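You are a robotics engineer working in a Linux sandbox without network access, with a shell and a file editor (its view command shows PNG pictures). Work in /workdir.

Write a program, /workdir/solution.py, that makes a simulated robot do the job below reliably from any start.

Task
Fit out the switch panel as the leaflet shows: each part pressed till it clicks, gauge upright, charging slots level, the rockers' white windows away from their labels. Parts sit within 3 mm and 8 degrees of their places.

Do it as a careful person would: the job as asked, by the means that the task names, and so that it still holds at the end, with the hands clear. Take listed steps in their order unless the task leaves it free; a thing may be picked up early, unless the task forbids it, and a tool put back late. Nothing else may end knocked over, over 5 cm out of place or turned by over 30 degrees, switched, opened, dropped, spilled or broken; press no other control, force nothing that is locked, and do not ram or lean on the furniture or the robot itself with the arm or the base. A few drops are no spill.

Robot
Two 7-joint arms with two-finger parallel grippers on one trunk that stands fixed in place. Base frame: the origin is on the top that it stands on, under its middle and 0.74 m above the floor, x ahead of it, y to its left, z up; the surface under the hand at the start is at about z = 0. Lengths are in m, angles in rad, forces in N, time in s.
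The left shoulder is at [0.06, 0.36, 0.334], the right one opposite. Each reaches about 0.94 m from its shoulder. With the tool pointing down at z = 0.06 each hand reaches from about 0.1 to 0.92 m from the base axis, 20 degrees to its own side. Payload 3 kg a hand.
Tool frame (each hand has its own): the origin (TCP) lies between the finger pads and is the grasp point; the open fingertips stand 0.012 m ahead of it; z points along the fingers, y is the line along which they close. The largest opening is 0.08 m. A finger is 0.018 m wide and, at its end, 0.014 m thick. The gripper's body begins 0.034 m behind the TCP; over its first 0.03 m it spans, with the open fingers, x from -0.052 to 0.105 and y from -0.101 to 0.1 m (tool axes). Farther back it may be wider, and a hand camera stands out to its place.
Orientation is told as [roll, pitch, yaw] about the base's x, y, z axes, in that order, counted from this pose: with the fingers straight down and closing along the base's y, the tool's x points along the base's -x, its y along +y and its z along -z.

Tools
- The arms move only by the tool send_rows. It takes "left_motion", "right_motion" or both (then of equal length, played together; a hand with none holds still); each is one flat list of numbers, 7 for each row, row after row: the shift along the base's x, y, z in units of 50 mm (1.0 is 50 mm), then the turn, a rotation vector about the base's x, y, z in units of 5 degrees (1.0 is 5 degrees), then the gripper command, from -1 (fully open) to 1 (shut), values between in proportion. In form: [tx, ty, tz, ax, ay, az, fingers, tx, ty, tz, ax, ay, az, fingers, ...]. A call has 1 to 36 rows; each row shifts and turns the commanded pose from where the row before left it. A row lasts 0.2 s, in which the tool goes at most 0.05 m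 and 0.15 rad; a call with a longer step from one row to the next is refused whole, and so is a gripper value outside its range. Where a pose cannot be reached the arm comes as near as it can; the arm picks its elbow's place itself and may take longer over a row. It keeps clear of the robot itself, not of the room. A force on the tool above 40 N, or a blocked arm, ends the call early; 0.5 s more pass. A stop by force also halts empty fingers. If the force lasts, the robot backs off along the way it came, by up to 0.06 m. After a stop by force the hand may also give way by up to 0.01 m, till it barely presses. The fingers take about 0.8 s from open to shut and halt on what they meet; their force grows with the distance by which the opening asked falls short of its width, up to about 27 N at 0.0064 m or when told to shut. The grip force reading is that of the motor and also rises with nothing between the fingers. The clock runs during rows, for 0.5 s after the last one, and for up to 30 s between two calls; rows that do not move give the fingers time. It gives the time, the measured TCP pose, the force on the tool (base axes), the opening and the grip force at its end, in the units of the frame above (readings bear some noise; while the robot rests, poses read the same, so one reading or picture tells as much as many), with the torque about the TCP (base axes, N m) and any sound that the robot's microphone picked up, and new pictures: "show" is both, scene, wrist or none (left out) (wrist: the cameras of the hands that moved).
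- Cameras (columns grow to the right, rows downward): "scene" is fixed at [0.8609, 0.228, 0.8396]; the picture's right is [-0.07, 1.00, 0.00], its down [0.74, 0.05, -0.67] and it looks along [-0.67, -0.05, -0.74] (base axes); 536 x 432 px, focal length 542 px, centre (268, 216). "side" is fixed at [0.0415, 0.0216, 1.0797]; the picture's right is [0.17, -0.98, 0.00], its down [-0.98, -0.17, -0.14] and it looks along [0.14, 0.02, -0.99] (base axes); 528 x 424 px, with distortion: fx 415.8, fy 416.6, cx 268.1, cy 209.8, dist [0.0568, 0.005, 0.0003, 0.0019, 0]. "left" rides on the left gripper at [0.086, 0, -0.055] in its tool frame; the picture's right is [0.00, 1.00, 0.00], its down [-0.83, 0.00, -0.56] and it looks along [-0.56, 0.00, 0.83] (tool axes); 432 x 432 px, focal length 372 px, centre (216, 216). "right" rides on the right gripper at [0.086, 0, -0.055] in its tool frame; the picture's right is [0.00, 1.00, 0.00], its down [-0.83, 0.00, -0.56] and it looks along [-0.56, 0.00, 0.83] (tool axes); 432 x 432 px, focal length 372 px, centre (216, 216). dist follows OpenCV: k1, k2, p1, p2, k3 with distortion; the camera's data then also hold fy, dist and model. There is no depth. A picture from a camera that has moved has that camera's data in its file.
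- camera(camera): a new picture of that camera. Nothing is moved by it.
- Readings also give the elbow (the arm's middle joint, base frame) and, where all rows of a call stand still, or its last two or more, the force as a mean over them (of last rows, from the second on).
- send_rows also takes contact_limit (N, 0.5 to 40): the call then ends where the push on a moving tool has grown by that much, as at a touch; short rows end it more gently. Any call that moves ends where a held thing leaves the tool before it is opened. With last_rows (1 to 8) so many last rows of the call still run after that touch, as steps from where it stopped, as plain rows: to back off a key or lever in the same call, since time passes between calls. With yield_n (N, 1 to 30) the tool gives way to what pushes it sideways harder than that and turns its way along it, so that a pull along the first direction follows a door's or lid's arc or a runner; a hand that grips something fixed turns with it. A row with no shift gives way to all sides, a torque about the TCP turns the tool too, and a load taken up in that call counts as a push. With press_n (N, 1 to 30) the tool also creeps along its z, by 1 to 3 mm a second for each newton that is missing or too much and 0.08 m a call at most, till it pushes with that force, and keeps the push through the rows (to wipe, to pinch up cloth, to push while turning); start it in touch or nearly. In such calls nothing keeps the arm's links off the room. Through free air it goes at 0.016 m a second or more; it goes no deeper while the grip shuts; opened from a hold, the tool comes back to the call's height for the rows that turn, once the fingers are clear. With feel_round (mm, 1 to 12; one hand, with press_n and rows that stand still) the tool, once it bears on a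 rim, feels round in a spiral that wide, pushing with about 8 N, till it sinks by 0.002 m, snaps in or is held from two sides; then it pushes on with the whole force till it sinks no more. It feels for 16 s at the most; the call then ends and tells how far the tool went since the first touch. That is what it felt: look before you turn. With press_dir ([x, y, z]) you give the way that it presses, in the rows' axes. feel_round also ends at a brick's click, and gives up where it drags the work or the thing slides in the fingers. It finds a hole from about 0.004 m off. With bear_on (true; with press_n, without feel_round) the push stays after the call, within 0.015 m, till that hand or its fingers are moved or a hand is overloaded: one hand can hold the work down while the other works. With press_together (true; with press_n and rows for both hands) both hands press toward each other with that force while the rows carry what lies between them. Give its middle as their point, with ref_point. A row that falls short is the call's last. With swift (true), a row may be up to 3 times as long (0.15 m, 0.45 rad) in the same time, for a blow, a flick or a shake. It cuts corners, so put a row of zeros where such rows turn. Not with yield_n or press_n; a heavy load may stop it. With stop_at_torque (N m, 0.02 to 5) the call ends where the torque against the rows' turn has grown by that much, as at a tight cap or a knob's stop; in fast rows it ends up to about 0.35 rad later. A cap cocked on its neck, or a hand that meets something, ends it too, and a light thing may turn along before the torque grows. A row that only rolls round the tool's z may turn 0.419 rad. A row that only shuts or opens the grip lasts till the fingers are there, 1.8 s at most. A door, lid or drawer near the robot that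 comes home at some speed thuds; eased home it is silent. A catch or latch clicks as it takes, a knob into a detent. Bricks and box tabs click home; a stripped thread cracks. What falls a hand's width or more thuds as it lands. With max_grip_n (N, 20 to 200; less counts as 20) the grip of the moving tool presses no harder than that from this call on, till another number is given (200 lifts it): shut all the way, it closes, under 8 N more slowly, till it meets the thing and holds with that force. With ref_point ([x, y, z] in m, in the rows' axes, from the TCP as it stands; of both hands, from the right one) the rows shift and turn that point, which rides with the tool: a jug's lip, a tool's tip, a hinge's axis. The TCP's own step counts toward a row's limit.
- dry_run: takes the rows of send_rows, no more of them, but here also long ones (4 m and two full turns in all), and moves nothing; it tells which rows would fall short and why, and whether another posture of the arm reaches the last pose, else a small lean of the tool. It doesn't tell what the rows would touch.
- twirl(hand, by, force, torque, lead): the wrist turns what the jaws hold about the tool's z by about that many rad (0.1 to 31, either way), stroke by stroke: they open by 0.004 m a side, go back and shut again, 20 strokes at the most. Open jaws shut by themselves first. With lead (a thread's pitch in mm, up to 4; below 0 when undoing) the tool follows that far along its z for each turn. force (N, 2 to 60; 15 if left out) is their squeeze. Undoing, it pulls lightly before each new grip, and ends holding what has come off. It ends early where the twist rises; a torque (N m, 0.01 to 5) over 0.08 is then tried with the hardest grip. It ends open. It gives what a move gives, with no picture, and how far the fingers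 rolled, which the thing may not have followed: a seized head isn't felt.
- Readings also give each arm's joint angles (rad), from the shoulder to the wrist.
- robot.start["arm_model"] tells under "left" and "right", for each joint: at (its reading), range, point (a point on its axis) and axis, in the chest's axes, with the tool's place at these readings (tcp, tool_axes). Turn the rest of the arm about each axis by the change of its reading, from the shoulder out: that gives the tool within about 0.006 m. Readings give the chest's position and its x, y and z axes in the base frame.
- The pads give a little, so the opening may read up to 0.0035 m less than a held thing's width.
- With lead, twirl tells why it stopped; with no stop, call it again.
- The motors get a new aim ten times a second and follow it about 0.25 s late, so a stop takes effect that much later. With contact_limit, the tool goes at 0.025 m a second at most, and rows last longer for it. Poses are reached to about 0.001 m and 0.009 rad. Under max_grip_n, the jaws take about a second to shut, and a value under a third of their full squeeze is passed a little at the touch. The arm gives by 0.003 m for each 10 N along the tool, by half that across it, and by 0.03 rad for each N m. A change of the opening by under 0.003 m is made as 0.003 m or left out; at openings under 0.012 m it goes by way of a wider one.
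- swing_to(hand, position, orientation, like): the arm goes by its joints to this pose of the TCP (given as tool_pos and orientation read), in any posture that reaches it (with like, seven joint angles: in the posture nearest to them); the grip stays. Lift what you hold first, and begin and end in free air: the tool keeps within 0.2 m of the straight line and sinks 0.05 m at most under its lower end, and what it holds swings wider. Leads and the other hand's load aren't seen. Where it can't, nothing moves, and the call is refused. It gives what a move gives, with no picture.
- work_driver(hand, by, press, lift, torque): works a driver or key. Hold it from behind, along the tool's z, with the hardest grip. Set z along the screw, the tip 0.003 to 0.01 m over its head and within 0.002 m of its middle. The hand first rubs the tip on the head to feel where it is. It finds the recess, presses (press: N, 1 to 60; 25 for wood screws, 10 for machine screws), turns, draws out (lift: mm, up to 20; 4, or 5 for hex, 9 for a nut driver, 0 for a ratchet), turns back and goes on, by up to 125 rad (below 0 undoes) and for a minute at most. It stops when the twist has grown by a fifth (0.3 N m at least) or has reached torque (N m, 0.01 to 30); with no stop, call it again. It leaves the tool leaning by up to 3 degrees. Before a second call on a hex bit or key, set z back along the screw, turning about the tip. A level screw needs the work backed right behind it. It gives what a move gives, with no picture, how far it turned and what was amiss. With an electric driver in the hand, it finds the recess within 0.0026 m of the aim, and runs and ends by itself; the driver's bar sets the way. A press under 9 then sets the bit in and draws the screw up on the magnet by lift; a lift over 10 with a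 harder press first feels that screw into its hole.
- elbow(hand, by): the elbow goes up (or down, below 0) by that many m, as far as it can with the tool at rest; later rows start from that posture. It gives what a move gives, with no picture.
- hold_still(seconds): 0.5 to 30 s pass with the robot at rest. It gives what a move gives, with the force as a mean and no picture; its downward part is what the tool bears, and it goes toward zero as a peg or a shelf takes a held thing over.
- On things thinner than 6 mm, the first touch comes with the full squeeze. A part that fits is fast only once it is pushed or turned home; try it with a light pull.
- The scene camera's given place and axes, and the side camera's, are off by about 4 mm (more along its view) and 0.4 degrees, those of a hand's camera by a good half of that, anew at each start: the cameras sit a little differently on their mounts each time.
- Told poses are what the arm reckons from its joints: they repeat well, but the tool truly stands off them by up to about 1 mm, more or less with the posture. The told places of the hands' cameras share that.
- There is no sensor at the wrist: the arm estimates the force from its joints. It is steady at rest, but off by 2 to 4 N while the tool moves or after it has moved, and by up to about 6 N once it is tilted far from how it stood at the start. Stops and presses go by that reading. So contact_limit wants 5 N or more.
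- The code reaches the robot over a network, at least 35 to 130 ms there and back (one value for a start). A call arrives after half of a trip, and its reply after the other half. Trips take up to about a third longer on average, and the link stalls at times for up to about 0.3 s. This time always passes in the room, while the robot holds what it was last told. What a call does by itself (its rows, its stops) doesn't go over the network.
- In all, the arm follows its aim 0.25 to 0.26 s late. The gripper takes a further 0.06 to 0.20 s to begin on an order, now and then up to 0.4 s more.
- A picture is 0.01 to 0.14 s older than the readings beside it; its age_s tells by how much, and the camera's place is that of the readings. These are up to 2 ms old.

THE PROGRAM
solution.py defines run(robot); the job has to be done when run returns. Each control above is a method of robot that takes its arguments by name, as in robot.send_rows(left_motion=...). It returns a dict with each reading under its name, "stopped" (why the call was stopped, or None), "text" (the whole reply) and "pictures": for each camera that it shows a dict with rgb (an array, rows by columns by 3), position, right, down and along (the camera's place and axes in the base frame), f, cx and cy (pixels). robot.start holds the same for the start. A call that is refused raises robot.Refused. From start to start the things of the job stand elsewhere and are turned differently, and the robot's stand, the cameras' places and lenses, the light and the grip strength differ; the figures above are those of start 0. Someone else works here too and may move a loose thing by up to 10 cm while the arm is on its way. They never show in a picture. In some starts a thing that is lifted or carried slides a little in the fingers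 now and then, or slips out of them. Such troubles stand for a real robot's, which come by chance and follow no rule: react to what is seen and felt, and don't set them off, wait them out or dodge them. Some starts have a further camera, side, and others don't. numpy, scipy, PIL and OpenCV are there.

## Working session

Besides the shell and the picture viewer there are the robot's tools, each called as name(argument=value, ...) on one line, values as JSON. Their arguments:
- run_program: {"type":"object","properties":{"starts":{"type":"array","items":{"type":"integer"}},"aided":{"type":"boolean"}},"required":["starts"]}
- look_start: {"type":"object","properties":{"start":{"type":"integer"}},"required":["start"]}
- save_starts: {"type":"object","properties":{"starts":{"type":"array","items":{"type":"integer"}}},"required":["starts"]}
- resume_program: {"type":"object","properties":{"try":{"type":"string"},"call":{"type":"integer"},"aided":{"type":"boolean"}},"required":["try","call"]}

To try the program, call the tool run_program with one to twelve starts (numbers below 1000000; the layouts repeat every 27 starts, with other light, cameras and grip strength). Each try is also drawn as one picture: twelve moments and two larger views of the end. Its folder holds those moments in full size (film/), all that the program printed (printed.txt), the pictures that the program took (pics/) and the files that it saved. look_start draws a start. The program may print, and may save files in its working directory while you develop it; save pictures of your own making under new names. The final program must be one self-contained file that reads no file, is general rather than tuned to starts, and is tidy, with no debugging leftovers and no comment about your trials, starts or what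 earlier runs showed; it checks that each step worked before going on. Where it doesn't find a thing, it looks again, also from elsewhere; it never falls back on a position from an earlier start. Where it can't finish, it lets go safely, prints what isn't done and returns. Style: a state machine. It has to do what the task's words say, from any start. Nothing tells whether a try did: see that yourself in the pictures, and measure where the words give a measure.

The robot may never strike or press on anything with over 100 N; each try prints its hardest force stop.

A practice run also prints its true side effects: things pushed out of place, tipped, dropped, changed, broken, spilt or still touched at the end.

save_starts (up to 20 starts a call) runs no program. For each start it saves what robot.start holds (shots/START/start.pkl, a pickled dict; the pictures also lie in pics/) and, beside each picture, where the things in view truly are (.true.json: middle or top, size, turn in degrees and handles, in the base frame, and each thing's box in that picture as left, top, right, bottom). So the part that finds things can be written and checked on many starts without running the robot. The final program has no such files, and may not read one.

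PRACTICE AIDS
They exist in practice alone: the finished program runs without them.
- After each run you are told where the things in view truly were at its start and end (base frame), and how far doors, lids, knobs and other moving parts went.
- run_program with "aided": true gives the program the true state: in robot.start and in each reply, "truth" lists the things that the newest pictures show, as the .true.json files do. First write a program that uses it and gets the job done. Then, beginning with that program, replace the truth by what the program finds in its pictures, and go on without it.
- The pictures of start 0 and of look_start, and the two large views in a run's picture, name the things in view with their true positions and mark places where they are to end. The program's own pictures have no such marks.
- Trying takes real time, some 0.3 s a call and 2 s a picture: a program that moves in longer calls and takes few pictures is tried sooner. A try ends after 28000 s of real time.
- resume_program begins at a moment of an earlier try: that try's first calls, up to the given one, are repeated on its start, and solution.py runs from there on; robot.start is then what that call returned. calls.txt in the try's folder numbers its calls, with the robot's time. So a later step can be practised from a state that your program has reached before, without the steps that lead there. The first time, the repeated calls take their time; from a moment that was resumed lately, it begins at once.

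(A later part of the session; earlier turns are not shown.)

```bash
cd /workdir && sed -n 1131,1700p solution.py
```

```text
    raise Refusal(f"no clear route for the {arm.side} arm")


def viewpoint(arm, eye, target, relief):
    """The most comfortable way to put the arm's camera at the eye, looking at the target, or None."""
    forward = unit(np.subtract(target, eye))
    right = unit(np.cross(forward, [0.01, 0, 1]))
    camera = pose(eye, np.column_stack([right, np.cross(forward, right), forward]))
    tools = camera @ turn("z", np.arange(0, 360, 30) * DEG) @ inverse(CAMERA_MOUNT)
    ways = [find_way(arm, [T], relief, arm.other.q) for T in tools[relief.spare(tools, arm.opening, TRANSIT, arm.load) > 0]]
    ways = [way for way in ways if way and swing_margins(arm, way.postures[0][None], relief).min() > -0.02]
    return min(ways, key=lambda way: way.cost + 0.25 * np.linalg.norm(way.postures[0] - arm.q) + 1.5 * way.path[0][2, 2], default=None)


# ================================================================================ finding things

MOUNT_SIGMAS = [2 * MM, 2 * MM, 3 * MM, 4e-3, 4e-3, 4e-3]  # how far a hand's camera may sit from where it is told


def mean_on_map(views, image_of, height):
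    """The mean over the views of an image's values at the map's cells."""
    total = sum(view.on_map(image_of(view) * view.unblocked, height) for view in views)
    return total / np.maximum(sum(view.on_map(view.unblocked, height) for view in views), 1)


def carve(views, past_tape):
    """Upper bounds for the heights on the bench: a line of sight to bare bench passes through free air.

    Sight lines to the yellow tape on the bench can count as well, at the risk of losing a yellow thing that lies on it.
    """
    yellow = mean_on_map(views, lambda view: view.paint("yellow"), 0)
    tape = widen(cv2.morphologyEx(np.uint8(widen(yellow, 1) > 0.25), cv2.MORPH_OPEN, np.ones((25, 1))), 1) * past_tape
    flat = {view: view.bare_bench | 255 * (cv2.warpPerspective(tape, view.homography(0), view.size.tolist()) & (widen(view.paint("yellow"), 3) > 0.5))
            for view in views}
    roof = np.full(MAP_SHAPE, UNSEEN, np.float32)
    for height in np.r_[np.arange(0.26, 0.12, -0.014), np.arange(0.12, 0.005, -0.006)]:
        roof[np.max([view.on_map(flat[view], height) for view in views], 0) > 127] = height
    roof[roof < np.where(widen(yellow, 2) > 0.5, 28 * MM, 13 * MM)] = 0
    return roof


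def slid(T, about, x):
    """T slid on the bench by x[0] and x[1] and turned by x[2] about the upright line through a point."""
    return shift(*about) @ shift(x[0], x[1]) @ turn("z", x[2]) @ shift(*-about) @ T


def spot_panel(views, headings):
    """A rough pose of the panel, by matching its pattern of wood and holes."""
    wood = mean_on_map(views, lambda view: view.paint("wood"), PANEL_TOP)
    dark = mean_on_map(views, lambda view: view.paint("black"), PANEL_TOP)
    points, paints, _ = PANEL.face(np.array([0, 0, 10.0]))
    holes, top = paints == PAINTS.index("black"), paints == PAINTS.index("wood")
    weights = holes / holes.sum() - top / top.sum(), top / top.sum()
    best = []
    for angle in headings:
        places = tuple(np.round(carry(turn("z", angle), points)[:, :2] / CELL).astype(int).T + 52)
        score = 0
        for image, weight in zip((dark, wood), weights):
            kernel = np.zeros((105, 105), np.float32)
            np.add.at(kernel, places, weight)
            score = score + cv2.filter2D(image, -1, kernel, borderType=cv2.BORDER_CONSTANT)
        best.append((score.max(), angle, np.unravel_index(score.argmax(), MAP_SHAPE)))
    _, angle, cell = max(best)
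    return shift(*cell_points(PANEL_TOP)[cell]) @ turn("z", angle)


def rough_mount(views):
    """How the camera of these views sits on its hand, as far as the fingertips in them tell."""
    fingers = [Sighting(view, Fingertips(), lambda x, view=view: inverse(view.told @ nudge(x)) @ view.tool) for view in views]
    starts = itertools.product(np.arange(-6, 7, 3) * MM, np.arange(-6, 7, 3) * MM, [-3 * MM, 3 * MM])
    return max((refine(fingers, MOUNT_SIGMAS, (8, 5, 3, 2, 1.5), [*start, 0, 0, 0]) for start in starts), key=lambda fit: fit[1].sum())[0]


def calibrate(panel, views, covers, cameras):
    """Fit the panel's pose, and how the given cameras sit on their hands, to views of the panel and the fingertips."""
    def eye(view, x):
        return view.told @ nudge(x[3 + 6 * cameras.index(view.camera):]) if view.camera in cameras else view.pose

    def hidden(view, points):
        return view.blocks(points) | view.screen([(part.shape.solids, panel @ part.seat) for part in covers])(points)

    panels = [Sighting(view, PANEL, lambda x, view=view: inverse(eye(view, x)) @ slid(panel, panel[:3, 3], x), functools.partial(hidden, view))
              for view in views if view.shows(view.project(carry(panel, PANEL.corners))).mean() > 0.4]
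    fingers = [Sighting(view, Fingertips(), lambda x, view=view: inverse(eye(view, x)) @ view.tool) for view in views[::3] if view.camera in cameras]
    sigmas = [5 * MM, 5 * MM, 0.05] + MOUNT_SIGMAS * len(cameras)
    x = np.concatenate([np.zeros(3)] + [rough_mount([s.view for s in fingers if s.view.camera is camera]) for camera in cameras])
    x, shares = refine(panels + fingers, sigmas, (12, 9, 7, 5, 4, 3, 2, 2, 1.5), x)
    for index, camera in enumerate(cameras):
        camera.mount = nudge(x[3 + 6 * index:])
    return slid(panel, panel[:3, 3], x), np.median(shares[:len(panels)]) if panels else 0


def read_labels(panel, views):
    """The rockers' colours in the order of the panel's columns."""
    patch = np.array(list(itertools.product(range(-20, 21, 2), range(-6, 7, 2), [0])))
    agreement = np.zeros((4, 4))
    for (row, x), view in itertools.product(enumerate(ROCKER_COLUMNS), views):
        uv = view.project(carry(panel, (patch + (x, LABEL_ROW, 0)) * MM))
        agreement[row] += [(sample(view.paint(colour), uv) * view.shows(uv)).mean() for colour in ROCKER_COLOURS]
    return [ROCKER_COLOURS[index] for index in linear_sum_assignment(-agreement)[1]]


def stand_out(image, size, surroundings):
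    return cv2.GaussianBlur(image, (0, 0), size) - cv2.GaussianBlur(image, (0, 0), surroundings)


def patches(paint, views, known, level):
    """How much patches of a paint stand out a little above a level, the known clouds aside."""
    images = {view: view.paint(paint) * (1 - widen(view.silhouette(known), 2)) for view in views}
    return np.max([stand_out(mean_on_map(views, images.get, level + height), 2, 9) for height in np.array([10, 20, 30, 40]) * MM], 0)


def likely_places(score, allowed, handicap, level):
    """The allowed places at which a score peaks, the likeliest first."""
    peaks = (score == widen(score, 5)) & (score > 0.04) & allowed
    return cell_points(level)[peaks][np.argsort((handicap - score)[peaks])]


def views_of(place, views, panel, count):
    """The nearest views that show a place with nothing in the way."""
    probes = place + MM * np.array([[0, 0, 15], [20, 0, 15], [-20, 0, 15], [0, 20, 15], [0, -20, 15]])
    found = [view for view in views if view.shows(view.project(probes), 8).all()
             and not view.blocks(carry(inverse(view.pose), probes)).any()
             and not PANEL.solids[0].hides(carry(inverse(panel), probes), carry(inverse(panel), view.pose[:3, 3]))[0]]
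    return sorted(found, key=lambda view: np.sum((view.pose[:3, 3] - place) ** 2 * [3, 3, 1]))[:count]


def likeness(shape, T, view, offsets=np.zeros((1, 3))):
    """For a shape at T, shifted by each offset: how well its paints agree with a view, and how well its edges."""
    C = inverse(view.pose) @ T
    (points, paints, areas), (edges, directions) = shape.aspect(inverse(C)[:3, 3])
    middle, strides = carry(T, shape.middle), np.array([1, view.size[0]])
    moves = (view.project(middle + offsets) - view.project(middle)).round().astype(int) @ strides
    face, outline, ahead = (view.pixels(carry(C, places)) for places in (points, edges, edges + MM * directions))
    agreements = view.paints.take(moves[:, None] + face.round().astype(int) @ strides + paints * view.size.prod(), mode="clip")
    grain = view.grain.take(moves[:, None] + outline.round().astype(int) @ strides, mode="clip")
    weights, shown = areas * (paints >= 0) * view.shows(face) + 1e-12, view.shows(outline)
    return ((agreements * weights).sum(1) / weights.sum() / 100,
            (grain * shown * (unit(ahead - outline) @ [1, -1j]) ** 2).real.sum(1) / max(shown.sum(), 20))


def has_its_colour(part, T, views):
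    """Whether the views show a coloured part's colour where it should be, as far as they can tell."""
    agreement = area = 12 * MM ** 2
    for view in views if part.paint in HUES else ():
        points, paints, areas = part.shape.face((inverse(T) @ view.pose)[:3, 3])
        uv = view.project(carry(T, points))
        areas = areas * (paints == PAINTS.index(part.paint)) * view.shows(uv) * ~view.blocks(carry(inverse(view.pose) @ T, points))
        agreement, area = agreement + areas @ sample(view.paint(part.paint), uv), area + areas.sum()
    return agreement > 0.3 * area


def guesses(part, place, views):
    """For each way of resting, the pose near a place that looks the most like the views."""
    offsets = MM * np.array(list(itertools.product(range(-21, 22, 3), range(-21, 22, 3), [0])))
    for rest in part.rests:
        options = []
        for angle in (0,) if part.round and abs(rest[2, 2]) > 0.99 else range(0, 360, 15):
            T = shift(*place) @ turn("z", angle * DEG) @ rest
            scores = np.mean([np.prod(likeness(part.shape, T, view, offsets), 0) for view in views], 0)
            options.append((scores.max(), shift(*offsets[scores.argmax()]) @ T))
        yield max(options, key=lambda option: option[0])


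def settle(part, T, views, reach):
    """Fit a resting part's place and heading to the views' edges; gives the pose and how well it matches."""
    if not views:
        return T, 0
    middle = carry(T, part.shape.middle)
    sightings = [Sighting(view, part.shape, lambda x, view=view: inverse(view.pose) @ slid(T, middle, x), view.blocks) for view in views]
    x, shares = refine(sightings, [4 * MM, 4 * MM, 0.25], reach * np.array([1, 1, 0.7, 0.5, 0.5]).clip(1.5 / reach))
    T = slid(T, middle, x)
    matches = np.sort(shares * [likeness(part.shape, T, view)[0][0] for view in views])
    return T, matches[len(matches) // 3:].mean() * has_its_colour(part, T, views)


def candidates(part, places, views, panel):
    """The likeliest resting poses of the part at these places, each with the views that show it."""
    options = []
    for place in places:
        shown = views_of(place, views, panel, 4)
        if shown:
            options += [(score, T, shown) for score, T in guesses(part, place, shown)]
    return [option[1:] for option in sorted(options, key=lambda option: -option[0])[:8]]


def leaning(part, T, views):
    """The pose near T that fits the views if the part leans on something or dips into a hole."""
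    for tilt in 0.35, 0.12:
        T, _ = fit(part.shape, T, [(view, view.blocks) for view in views], shift(*carry(T, part.shape.middle)), [4 * MM] * 3 + [tilt] * 3)
    return T


def fit(shape, T, sights, frame, sigmas):
    """Find a shape near the pose T in close sights (view, test for hidden points); gives its pose and how well it matches.

    The sigmas tell how far it may be off, as three shifts and three turns in the given frame.
    """
    def moved(x):
        return frame @ nudge(x * sigmas) @ inverse(frame) @ T

    sigmas, views = np.array(sigmas), [view for view, _ in sights]
    draws = np.vstack([np.zeros(6), 1.2 * np.random.default_rng(0).normal(size=(2000, 6))])
    starts = []
    for draw in draws[:70]:
        offsets = (draws - draw)[:, :3] * sigmas[:3] @ frame[:3, :3].T
        nearing = abs(offsets @ unit(carry(T, shape.middle) - views[0].pose[:3, 3]))
        tried = np.argsort(nearing)[:600]  # a flat shift of the picture stands for these offsets
        paints, edges = np.mean([likeness(shape, moved(draw), view, offsets[tried]) for view in views], 0)
        scores = (0.5 + paints) * edges - 0.004 * ((draws[tried, :3] ** 2).sum(1) + draw[3:] @ draw[3:])
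        starts.append((scores.max(), np.r_[draws[tried[scores.argmax()], :3], draw[3:]]))
    starts.sort(key=lambda start: -start[0])
    sightings = [Sighting(view, shape, lambda x, view=view: inverse(view.pose) @ moved(x), hidden) for view, hidden in sights]
    fits = []
    for start in [np.zeros(6)] + [x for _, x in starts[:7]]:
        x, shares = refine(sightings, np.ones(6), (6, 4, 3, 2, 2, 2), start)
        paints, edges = np.mean([likeness(shape, moved(x), view) for view in views], 0)[:, 0]
        fits.append((shares.mean() + 0.5 * paints + 0.5 * edges - 0.004 * x @ x, moved(x), shares.mean()))
    return max(fits, key=lambda found: found[0])[1:]


def bore_shows(T, view):
    """How clearly a view shows a dark bore in the underside of a part at T: above 0 if it does, below 0 if it should but does not."""
    facing = unit(T[:3, 3] - view.pose[:3, 3]) @ T[:3, 2]
    if facing < 0.15 or not view.shows(view.project(T[:3, 3]), 12):
        return 0
    circle = MM * turn("z", np.arange(0, 360, 30) * DEG)[:, :3, 0]
    middles = np.vstack([np.zeros(3), 1.7 * circle, 3.4 * circle])[:, None]
    inside, outside = (sample(view.smooth, view.project(carry(T, middles + radius * circle))).mean(2) + 5 for radius in (1.3, 6))
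    return facing * (np.log(np.percentile(outside, 20, axis=1) / inside.mean(1)).max().clip(0, 0.6) - 0.17)


def right_end_up(part, T, views):
    """The pose T of a part with a bore, or that pose turned end for end: whichever agrees better with the views."""
    def merit(T):
        sightings = [Sighting(view, part.shape, lambda x, view=view: inverse(view.pose) @ T @ nudge(x), view.screen()) for view in views]
        x, shares = refine(sightings, [2.5 * MM] * 3 + [0.03] * 3, (6, 4, 3, 2, 2, 1.5))
        return shares.mean() + 5 * np.mean([bore_shows(T @ nudge(x), view) for view in views])

    return max(T, T @ shift(*2 * part.shape.middle) @ turn("x", np.pi), key=merit)


def read_marks(part, sights):
    """By how much the part is turned about its axis against its poses in the sights (view, pose); None if unclear."""
    sign, height, strokes = part.marks
    marks = np.vstack([np.linspace(stroke[:2], stroke[2:], 1 + round(np.hypot(*np.subtract(stroke[2:], stroke[:2])))) for stroke in strokes])
    period = 360 // len(part.turns)
    angles = np.arange(0, period, 0.5 if part.round else 180) * DEG
    jitters = MM * np.array(list(itertools.product(np.arange(-2.5, 2.6, 0.5), np.arange(-2.5, 2.6, 0.5), [0])))
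    points = MM * carry(turn("z", angles), np.column_stack([marks, np.full(len(marks), height)]))
    scores = []
    for view, T in sights:
        uv = view.project(carry(T, points))
        if unit(view.pose[:3, 3] - T[:3, 3]) @ T[:3, 2] > 0.25 and view.shows(uv, 8).all():
            image, middle = sign * np.log(view.smooth.min(2) + 8), points.mean((0, 1))
            ground = np.percentile(sample(image, uv), 30)
< truncated lines 257-303 >
...index(part.paint)):
            self.find_part(part, views, roof)
        roof = carve(views, past_tape=True)
        for shape, T in self.placed():
            corners = carry(T, shape.corners)
            footprint = np.zeros(MAP_SHAPE, np.float32)
            cv2.fillConvexPoly(footprint, cv2.convexHull(np.column_stack(cells(corners)[::-1]).astype(np.int32)), 1)
            top = corners[:, 2].max()
            for cells_round, height in (1, 1), (3, top + 0.03), (7, 0.022), (10 if shape is PANEL else 0, 0.03):
                roof[roof < widen(footprint, cells_round) * height] = 0
        self.once_free |= widen(roof, 2) == 0
        for centre, radius in ROBOT_FEET:
            roof[np.linalg.norm(cell_points()[..., :2] - centre, axis=2) < radius] = 0
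        roof[cell_points()[..., 0] < BENCH_BACK] = 0
        self.roof = np.maximum(roof, widen(roof * (roof > 0.17), 4))

    def find_panel(self, views):
        headings = np.arange(0, 360, 3) * DEG if self.panel is None else heading(self.panel) + np.arange(-60, 61, 3) * DEG
        cameras = list({view.camera: None for view in views if self.panel is None})
        panel, match = calibrate(spot_panel(views, headings), views, self.seated, cameras)
        if match < 0.55:
            raise Missing("the panel was not found")
        if self.panel is None:
            for colour, column in zip(read_labels(panel, views), ROCKER_COLUMNS):
                next(part for part in self.parts if part.paint == colour).seat = shift(column * MM, ROCKER_ROW * MM)
        self.panel = panel

    def find_part(self, part, views, roof):
        """Search the likeliest places on the bench first, then the panel's top, then leaning poses, then less likely places.

        A poorer match will do at a place that has been free before, and after searches in vain.
        """
        x, y, _ = np.moveaxis(abs(carry(inverse(self.panel), cell_points())), 2, 0)
        on_panel, remote = (x < 0.13) & (y < 0.075), np.maximum(np.hypot(x, y) - 0.3, 0)
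        if part.last_place is not None:
            remote = np.minimum(remote + 0.2, np.maximum(np.linalg.norm((cell_points() - part.last_place)[..., :2], axis=2) - 0.1, 0))
        handicap = 0.25 * remote - 0.12 * (self.once_free & ~(on_panel & (part.paint == "black")))
        known, seat = [carry(T, shape.corners) for shape, T in self.placed()], self.panel @ part.seat
        score = patches(part.paint, views, known, 0) + 0.5 * stand_out(np.float32(roof > 0.012), 3, 10)
        low, by_bare_bench = roof < 0.12, widen(np.uint8(roof == 0), 8) > 0
        places = likely_places(score, (widen(roof, 3) > 0) & (low | by_bare_bench) & ~on_panel, 2.4 * handicap + 0.15 * ~low, 0)

        def searches():
            on_bench = candidates(part, places[:12], views, self.panel)
            yield on_bench, False
            on_top = likely_places(patches(part.paint, views, known[1:], PANEL_TOP), on_panel, 0, PANEL_TOP)
            on_top = [(seat, views_of(seat[:3, 3], views, self.panel, 4))] + candidates(part, on_top[:12], views, self.panel)
            yield on_top, False
            if part.last_place is not None:
                yield [(leaning(part, T, shown), shown) for T, shown in on_bench[:3] + on_top[:4] if shown], True
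            for first in 12, 24, 36:
                yield candidates(part, places[first:first + 12], views, self.panel), False

        best = 0.42 - 0.04 * min(part.searches_in_vain, 3)
        for options, leans in searches():
            for T, shown in options:
                T, match = settle(part, T, shown, 4)
                if match > 0.35 and part.last_place is not None:
                    T, match = settle(part, T, views_of(T[:3, 3] - [0, 0, 0.015], views, self.panel, 9), 2)
                middle = carry(T, part.shape.middle)
                match = match * min(1, 0.45 + 0.2 * len(shown)) - 0.1 * self.doubts_about(part, T) - handicap[cells(middle)] - 0.08 * leans
                if match > best and not self.taken(middle, part):
                    best, part.pose, part.leans, part.marks_read = match, T, leans, False
            if best > 0.58 + 0.12 * self.once_free.any():
                break
        part.searches_in_vain += part.pose is None
        if part.pose is not None:
            part.pose = turned_by_marks(part, part.pose, views_of(part.pose[:3, 3] - [0, 0, 0.02], views, self.panel, 8))

    def find_again(self, part, place, views):
        """Find a part that has just been let go at a place; it may have toppled."""
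        places = [place, *(place + 0.035 * turn("z", np.arange(0, 360, 60) * DEG)[:, :3, 0])]
        likeliest = sorted((guess for near in places for guess in guesses(part, near, views)), key=lambda guess: -guess[0])[:8]
        T, match = max((settle(part, T, views, 6) for _, T in likeliest), key=lambda option: option[1])
        part.last_place, part.leans, part.marks_read = place, False, False
        part.pose = turned_by_marks(part, T, views) if match > 0.36 else None

    def doubt(self, part):
        """Give up where the part was thought to be."""
        part.last_place, part.pose = part.pose[:3, 3], None
        self.doubts.append((part, part.last_place))

    def doubts_about(self, part, T):
        return sum(doubted is part and np.linalg.norm(place - T[:3, 3]) < 0.02 for doubted, place in self.doubts)

    def taken(self, place, part):
        return any(np.linalg.norm(carry(T, shape.middle) - place) < 0.018 for shape, T in self.placed(part)[1:])


def turned_by_marks(part, T, views):
    """The part's pose T, turned to agree with the marks on its face, or with its bore, where the views show them."""
    if views and not part.has_stem:
        T = right_end_up(part, T, views)
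    angle = read_marks(part, [(view, T) for view in views]) if part.marks else 0
    part.marks_read |= angle is not None
    return T @ turn("z", angle or 0)


# ==================================================================================== planning

RISE = 0.06  # how far over its goal a hand stops for a look
LOWEST_OFFER = 0.12  # the least height for a hand-over
LEAST_LEVERAGE = 0.42  # that an arm should have for pressing
HAND_OVER_COST, EASY_COST = 6, 8
MIDDLE = np.array([0.34, 0, 0])  # both arms work well about this place


@dataclass
class Move:
    """An arm's way to a pose at which it takes, leaves or (with no grasp) presses a part, and its opening on the way."""
    arm: Arm
    grasp: Grasp
    way: Way
    opening: float
    cost: float
    short: float = 0  # how far short of its seat the part has to be let go, for lack of room

    @property
    def tool(self):
        return self.way.path[-1]

    @property
    def rise(self):
        return self.way.path[-2][2, 3] - self.tool[2, 3]

    def resembles(self, arm, tool):
        return arm is self.arm and np.all(np.less(gap(self.tool, tool), (0.02, 25 * DEG)))


@dataclass
class Meeting:
    """A hand-over: the giver's way to hold the part out, and the taker's move."""
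    offer: Way
    take: Move
    cost: float


def cheapest(options, work_out, tries=80):
    """The cheapest result of working out options (least cost, ...), tried in the order of their least costs."""
    best = None
    for option in sorted(options, key=lambda option: option[0]):
        if best and (option[0] > best.cost - 0.5 or tries <= 0):
            break
        result = work_out(*option)
        tries -= 1
        if result and (not best or result.cost < best.cost):
            best = result
    return best


def hands_gap(tool, opening, other_tool, other_opening):
    return hand_gap(carry(inverse(other_tool) @ tool, np.vstack(hand_points(round(opening / MM)))), other_opening)


class Planner:
    """Plans for one part, on the bench as it is known now. Snags are the tool poses of failed moves, with their aversions."""

    def __init__(self, bench, arms, part, snags):
        self.bench, self.arms, self.part, self.snags = bench, arms, part, snags
        self.relief = bench.relief(without=part)
        self.seatings, self.meetings = {}, {}

    def snag_cost(self, tools):
        """What tool poses cost for resembling those at which something went wrong."""
        nearness = [aversion * np.exp(-(((tools - T) * [2, 2, 2, 30]) ** 2).sum((-1, -2))) for T, aversion in self.snags]
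        return sum(nearness, np.zeros(tools.shape[:-2]))

    def way_down(self, arm, tool, opening, load, rise):
        """A way that ends by going straight down to the tool pose from so high over it, or None."""
        hover = shift(z=rise) @ tool
        descents = [find_way(arm, [hover, tool], self.relief, stance, from_gate=False) for stance in arm.other.stances(tool[:3, 3])]
        if not any(descents):
            return None
        other_q = min(filter(None, descents), key=lambda descent: descent.cost).other_q
        outward, inward = (unit(v * [1, 1, 0]) for v in (hover[:3, 3] - arm.chain.shoulder, MIDDLE - hover[:3, 3]))
        for out, towards_middle in (0, 0), (0.1, 0), (0, 0.12), (0.1, 0.12), (0.06, 0), (0.15, 0), (0.06, 0.06), (0.06, 0.2), (0.12, -0.1):
            gate = shift(*(out * outward + towards_middle * inward)) @ hover
            gate = shift(z=max(0.03, 0.02 - self.relief.spare(gate, opening, TRANSIT, load)[0])) @ gate
            if self.relief.spare(along([gate, hover], 0.01)[0], opening, TIGHT, load).min() > 0:
                way = find_way(arm, [gate, hover, tool], self.relief, other_q)
                if way:
                    return way

    def openings(self, tool, width):
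        """The openings with which the fingers fit round a width at a tool pose, with their costs; the best first."""
        for room, play, cost in (EASY, 16 * MM, 0), (EASY, 10 * MM, 1), (TIGHT, 16 * MM, 2.5), (TIGHT, 8 * MM, 3.5):
            if self.relief.spare(tool, width + play, room)[0] > 0:
                yield width + play, cost

    def seating(self, arm, grasp, hold, like=None):
        """The move that puts the held part into its seat, or None. It can be asked to be like an earlier move."""
        def work_out(cost, tool, opening, short, rise):
            key = arm, rise, *np.round(tool[:3].ravel() + 1e-6, 3)
            if key not in self.seatings:
                self.seatings[key] = self.way_down(arm, tool, opening, carry(hold, self.part.shape.cloud[::3]), self.part.depth + rise)
            way = self.seatings[key]
            return way and Move(arm, grasp, way, opening, cost + way.cost, short)

        options = []
        for angle in self.part.turns if grasp.kind == "head" else ():
            tool = self.bench.panel @ self.part.seat @ turn("z", angle * DEG) @ inverse(hold)
            for short in (0, 8 * MM) if not like or like.resembles(arm, tool) else ():
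                fits = next(self.openings(shift(z=max(3 * MM, short)) @ tool, grasp.width), None)
                if fits:
                    cost = fits[1] / 2 + self.snag_cost(tool) + short / MM
                    options += [(cost, tool, fits[0], short, 0.035), (cost + 3, tool, fits[0], short, 0.015)]
                    break
        return cheapest(options, work_out)

    def can_seat(self):
        return any(self.seating(arm, grasp, inverse(grasp.tool)) for grasp in self.part.grasps for arm in self.arms)

    def pressing(self):
        """The move that brings the fingertips onto the part in its seat, in a posture that gives; or None."""
        def work_out(cost, arm, tool):
            way = self.way_down(arm, tool, WIDEST, None, 0.05)
            lack = way and ramp(arm.chain.leverage(way.postures[-1]), LEAST_LEVERAGE + 0.06, LEAST_LEVERAGE - 0.12)
            return way and Move(arm, None, way, WIDEST, cost + way.cost + 40 * lack)

        options = []
        for yaw, pitch in itertools.product(range(0, 360, 15), (0, -10, 10, -20, 20, -30, 30)):
            tool, opening = self.part.touch(turn("z", yaw * DEG) @ turn("y", pitch * DEG) @ DOWN)
            if self.relief.spare(tool, opening, EASY)[0] > 0:
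                options += [(abs(pitch) / 8 + self.snag_cost(tool), arm, tool) for arm in self.arms]
        return cheapest(options, work_out, len(options))

    def takings(self, giver, hold, width):
        """The head grasps that the giver's hand leaves room for, with their least costs."""
        giving = inverse(hold)
        for grasp in self.part.grasps:
            if grasp.kind == "head":
                room = hands_gap(giving, width, grasp.tool, grasp.width + 14 * MM)
                camera_behind_giver = max(0, -grasp.tool[:3, 0] @ giving[:3, 2])
                if room > 3 * MM:
                    yield grasp.cost + 3 * camera_behind_giver + 3 * ramp(room, 15 * MM, 3 * MM), grasp

    def offers(self, giver, hold, width, load):
        """Poses in which to hold the part out, low over the bench, its head towards the taker and both hands leaning alike."""
        x, y, z = -inverse(hold)[:3, 2]
        for ahead, across, bearing, lean in itertools.product((0, 0.07, -0.06), (0, -0.08, 0.08), (0, -30, 30, -55, 55), (0, -15, 15)):
            T = (shift(*MIDDLE) @ shift(ahead, across) @ turn("z", (bearing - 90 * giver.outward) * DEG) @ turn("y", np.arccos(z) / 2 + lean * DEG)
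                 @ turn("z", np.pi - np.arctan2(y, x)))
            lowest = max(LOWEST_OFFER, 0.02 - self.relief.spare(T @ inverse(hold), width, TRANSIT, load)[0])
            for height in lowest, lowest + 0.07:
                yield 8 * (abs(ahead) + abs(across)) + abs(bearing) / 50 + abs(lean) / 20 + 25 * (height - LOWEST_OFFER), shift(z=height) @ T

    def meeting(self, giver, grasp, hold):
        """The hand-over after which the other hand can seat the part, or None."""
        taker, load = giver.other, carry(hold, self.part.shape.cloud[::3])
        seatings = functools.lru_cache(None)(lambda head: self.seating(taker, head, inverse(head.tool)))
        takings = list(self.takings(giver, hold, grasp.width))

        def take(T, offer, cost, head):
            path = [T @ head.tool @ shift(z=-back) for back in (0.16, RISE, 0)]
            opening = min(head.width + 14 * MM, WIDEST)
            if seatings(head) and self.relief.spare(path, opening, EASY).min() > 0.02:
                way = find_way(taker, path, self.relief, offer.postures[-1], hands_meet=True)
                return way and Move(taker, head, way, opening, cost + way.cost + seatings(head).cost + self.snag_cost(path[-1]))

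        def meet(cost, T):
            offer = find_way(giver, [T @ inverse(hold) @ shift(z=-back) for back in (0.1, 0, 0)], self.relief, taker.parked)
            move = offer and cheapest(takings, functools.partial(take, T, offer), 8)
            return move and Meeting(offer, move, cost + offer.cost + move.cost)

        if any(seatings(head) for _, head in sorted(takings, key=lambda taking: taking[0])):
            least = min(cost for cost, _ in takings)
            return cheapest([(least + cost, T) for cost, T in self.offers(giver, hold, grasp.width, load)], meet, 8)
```

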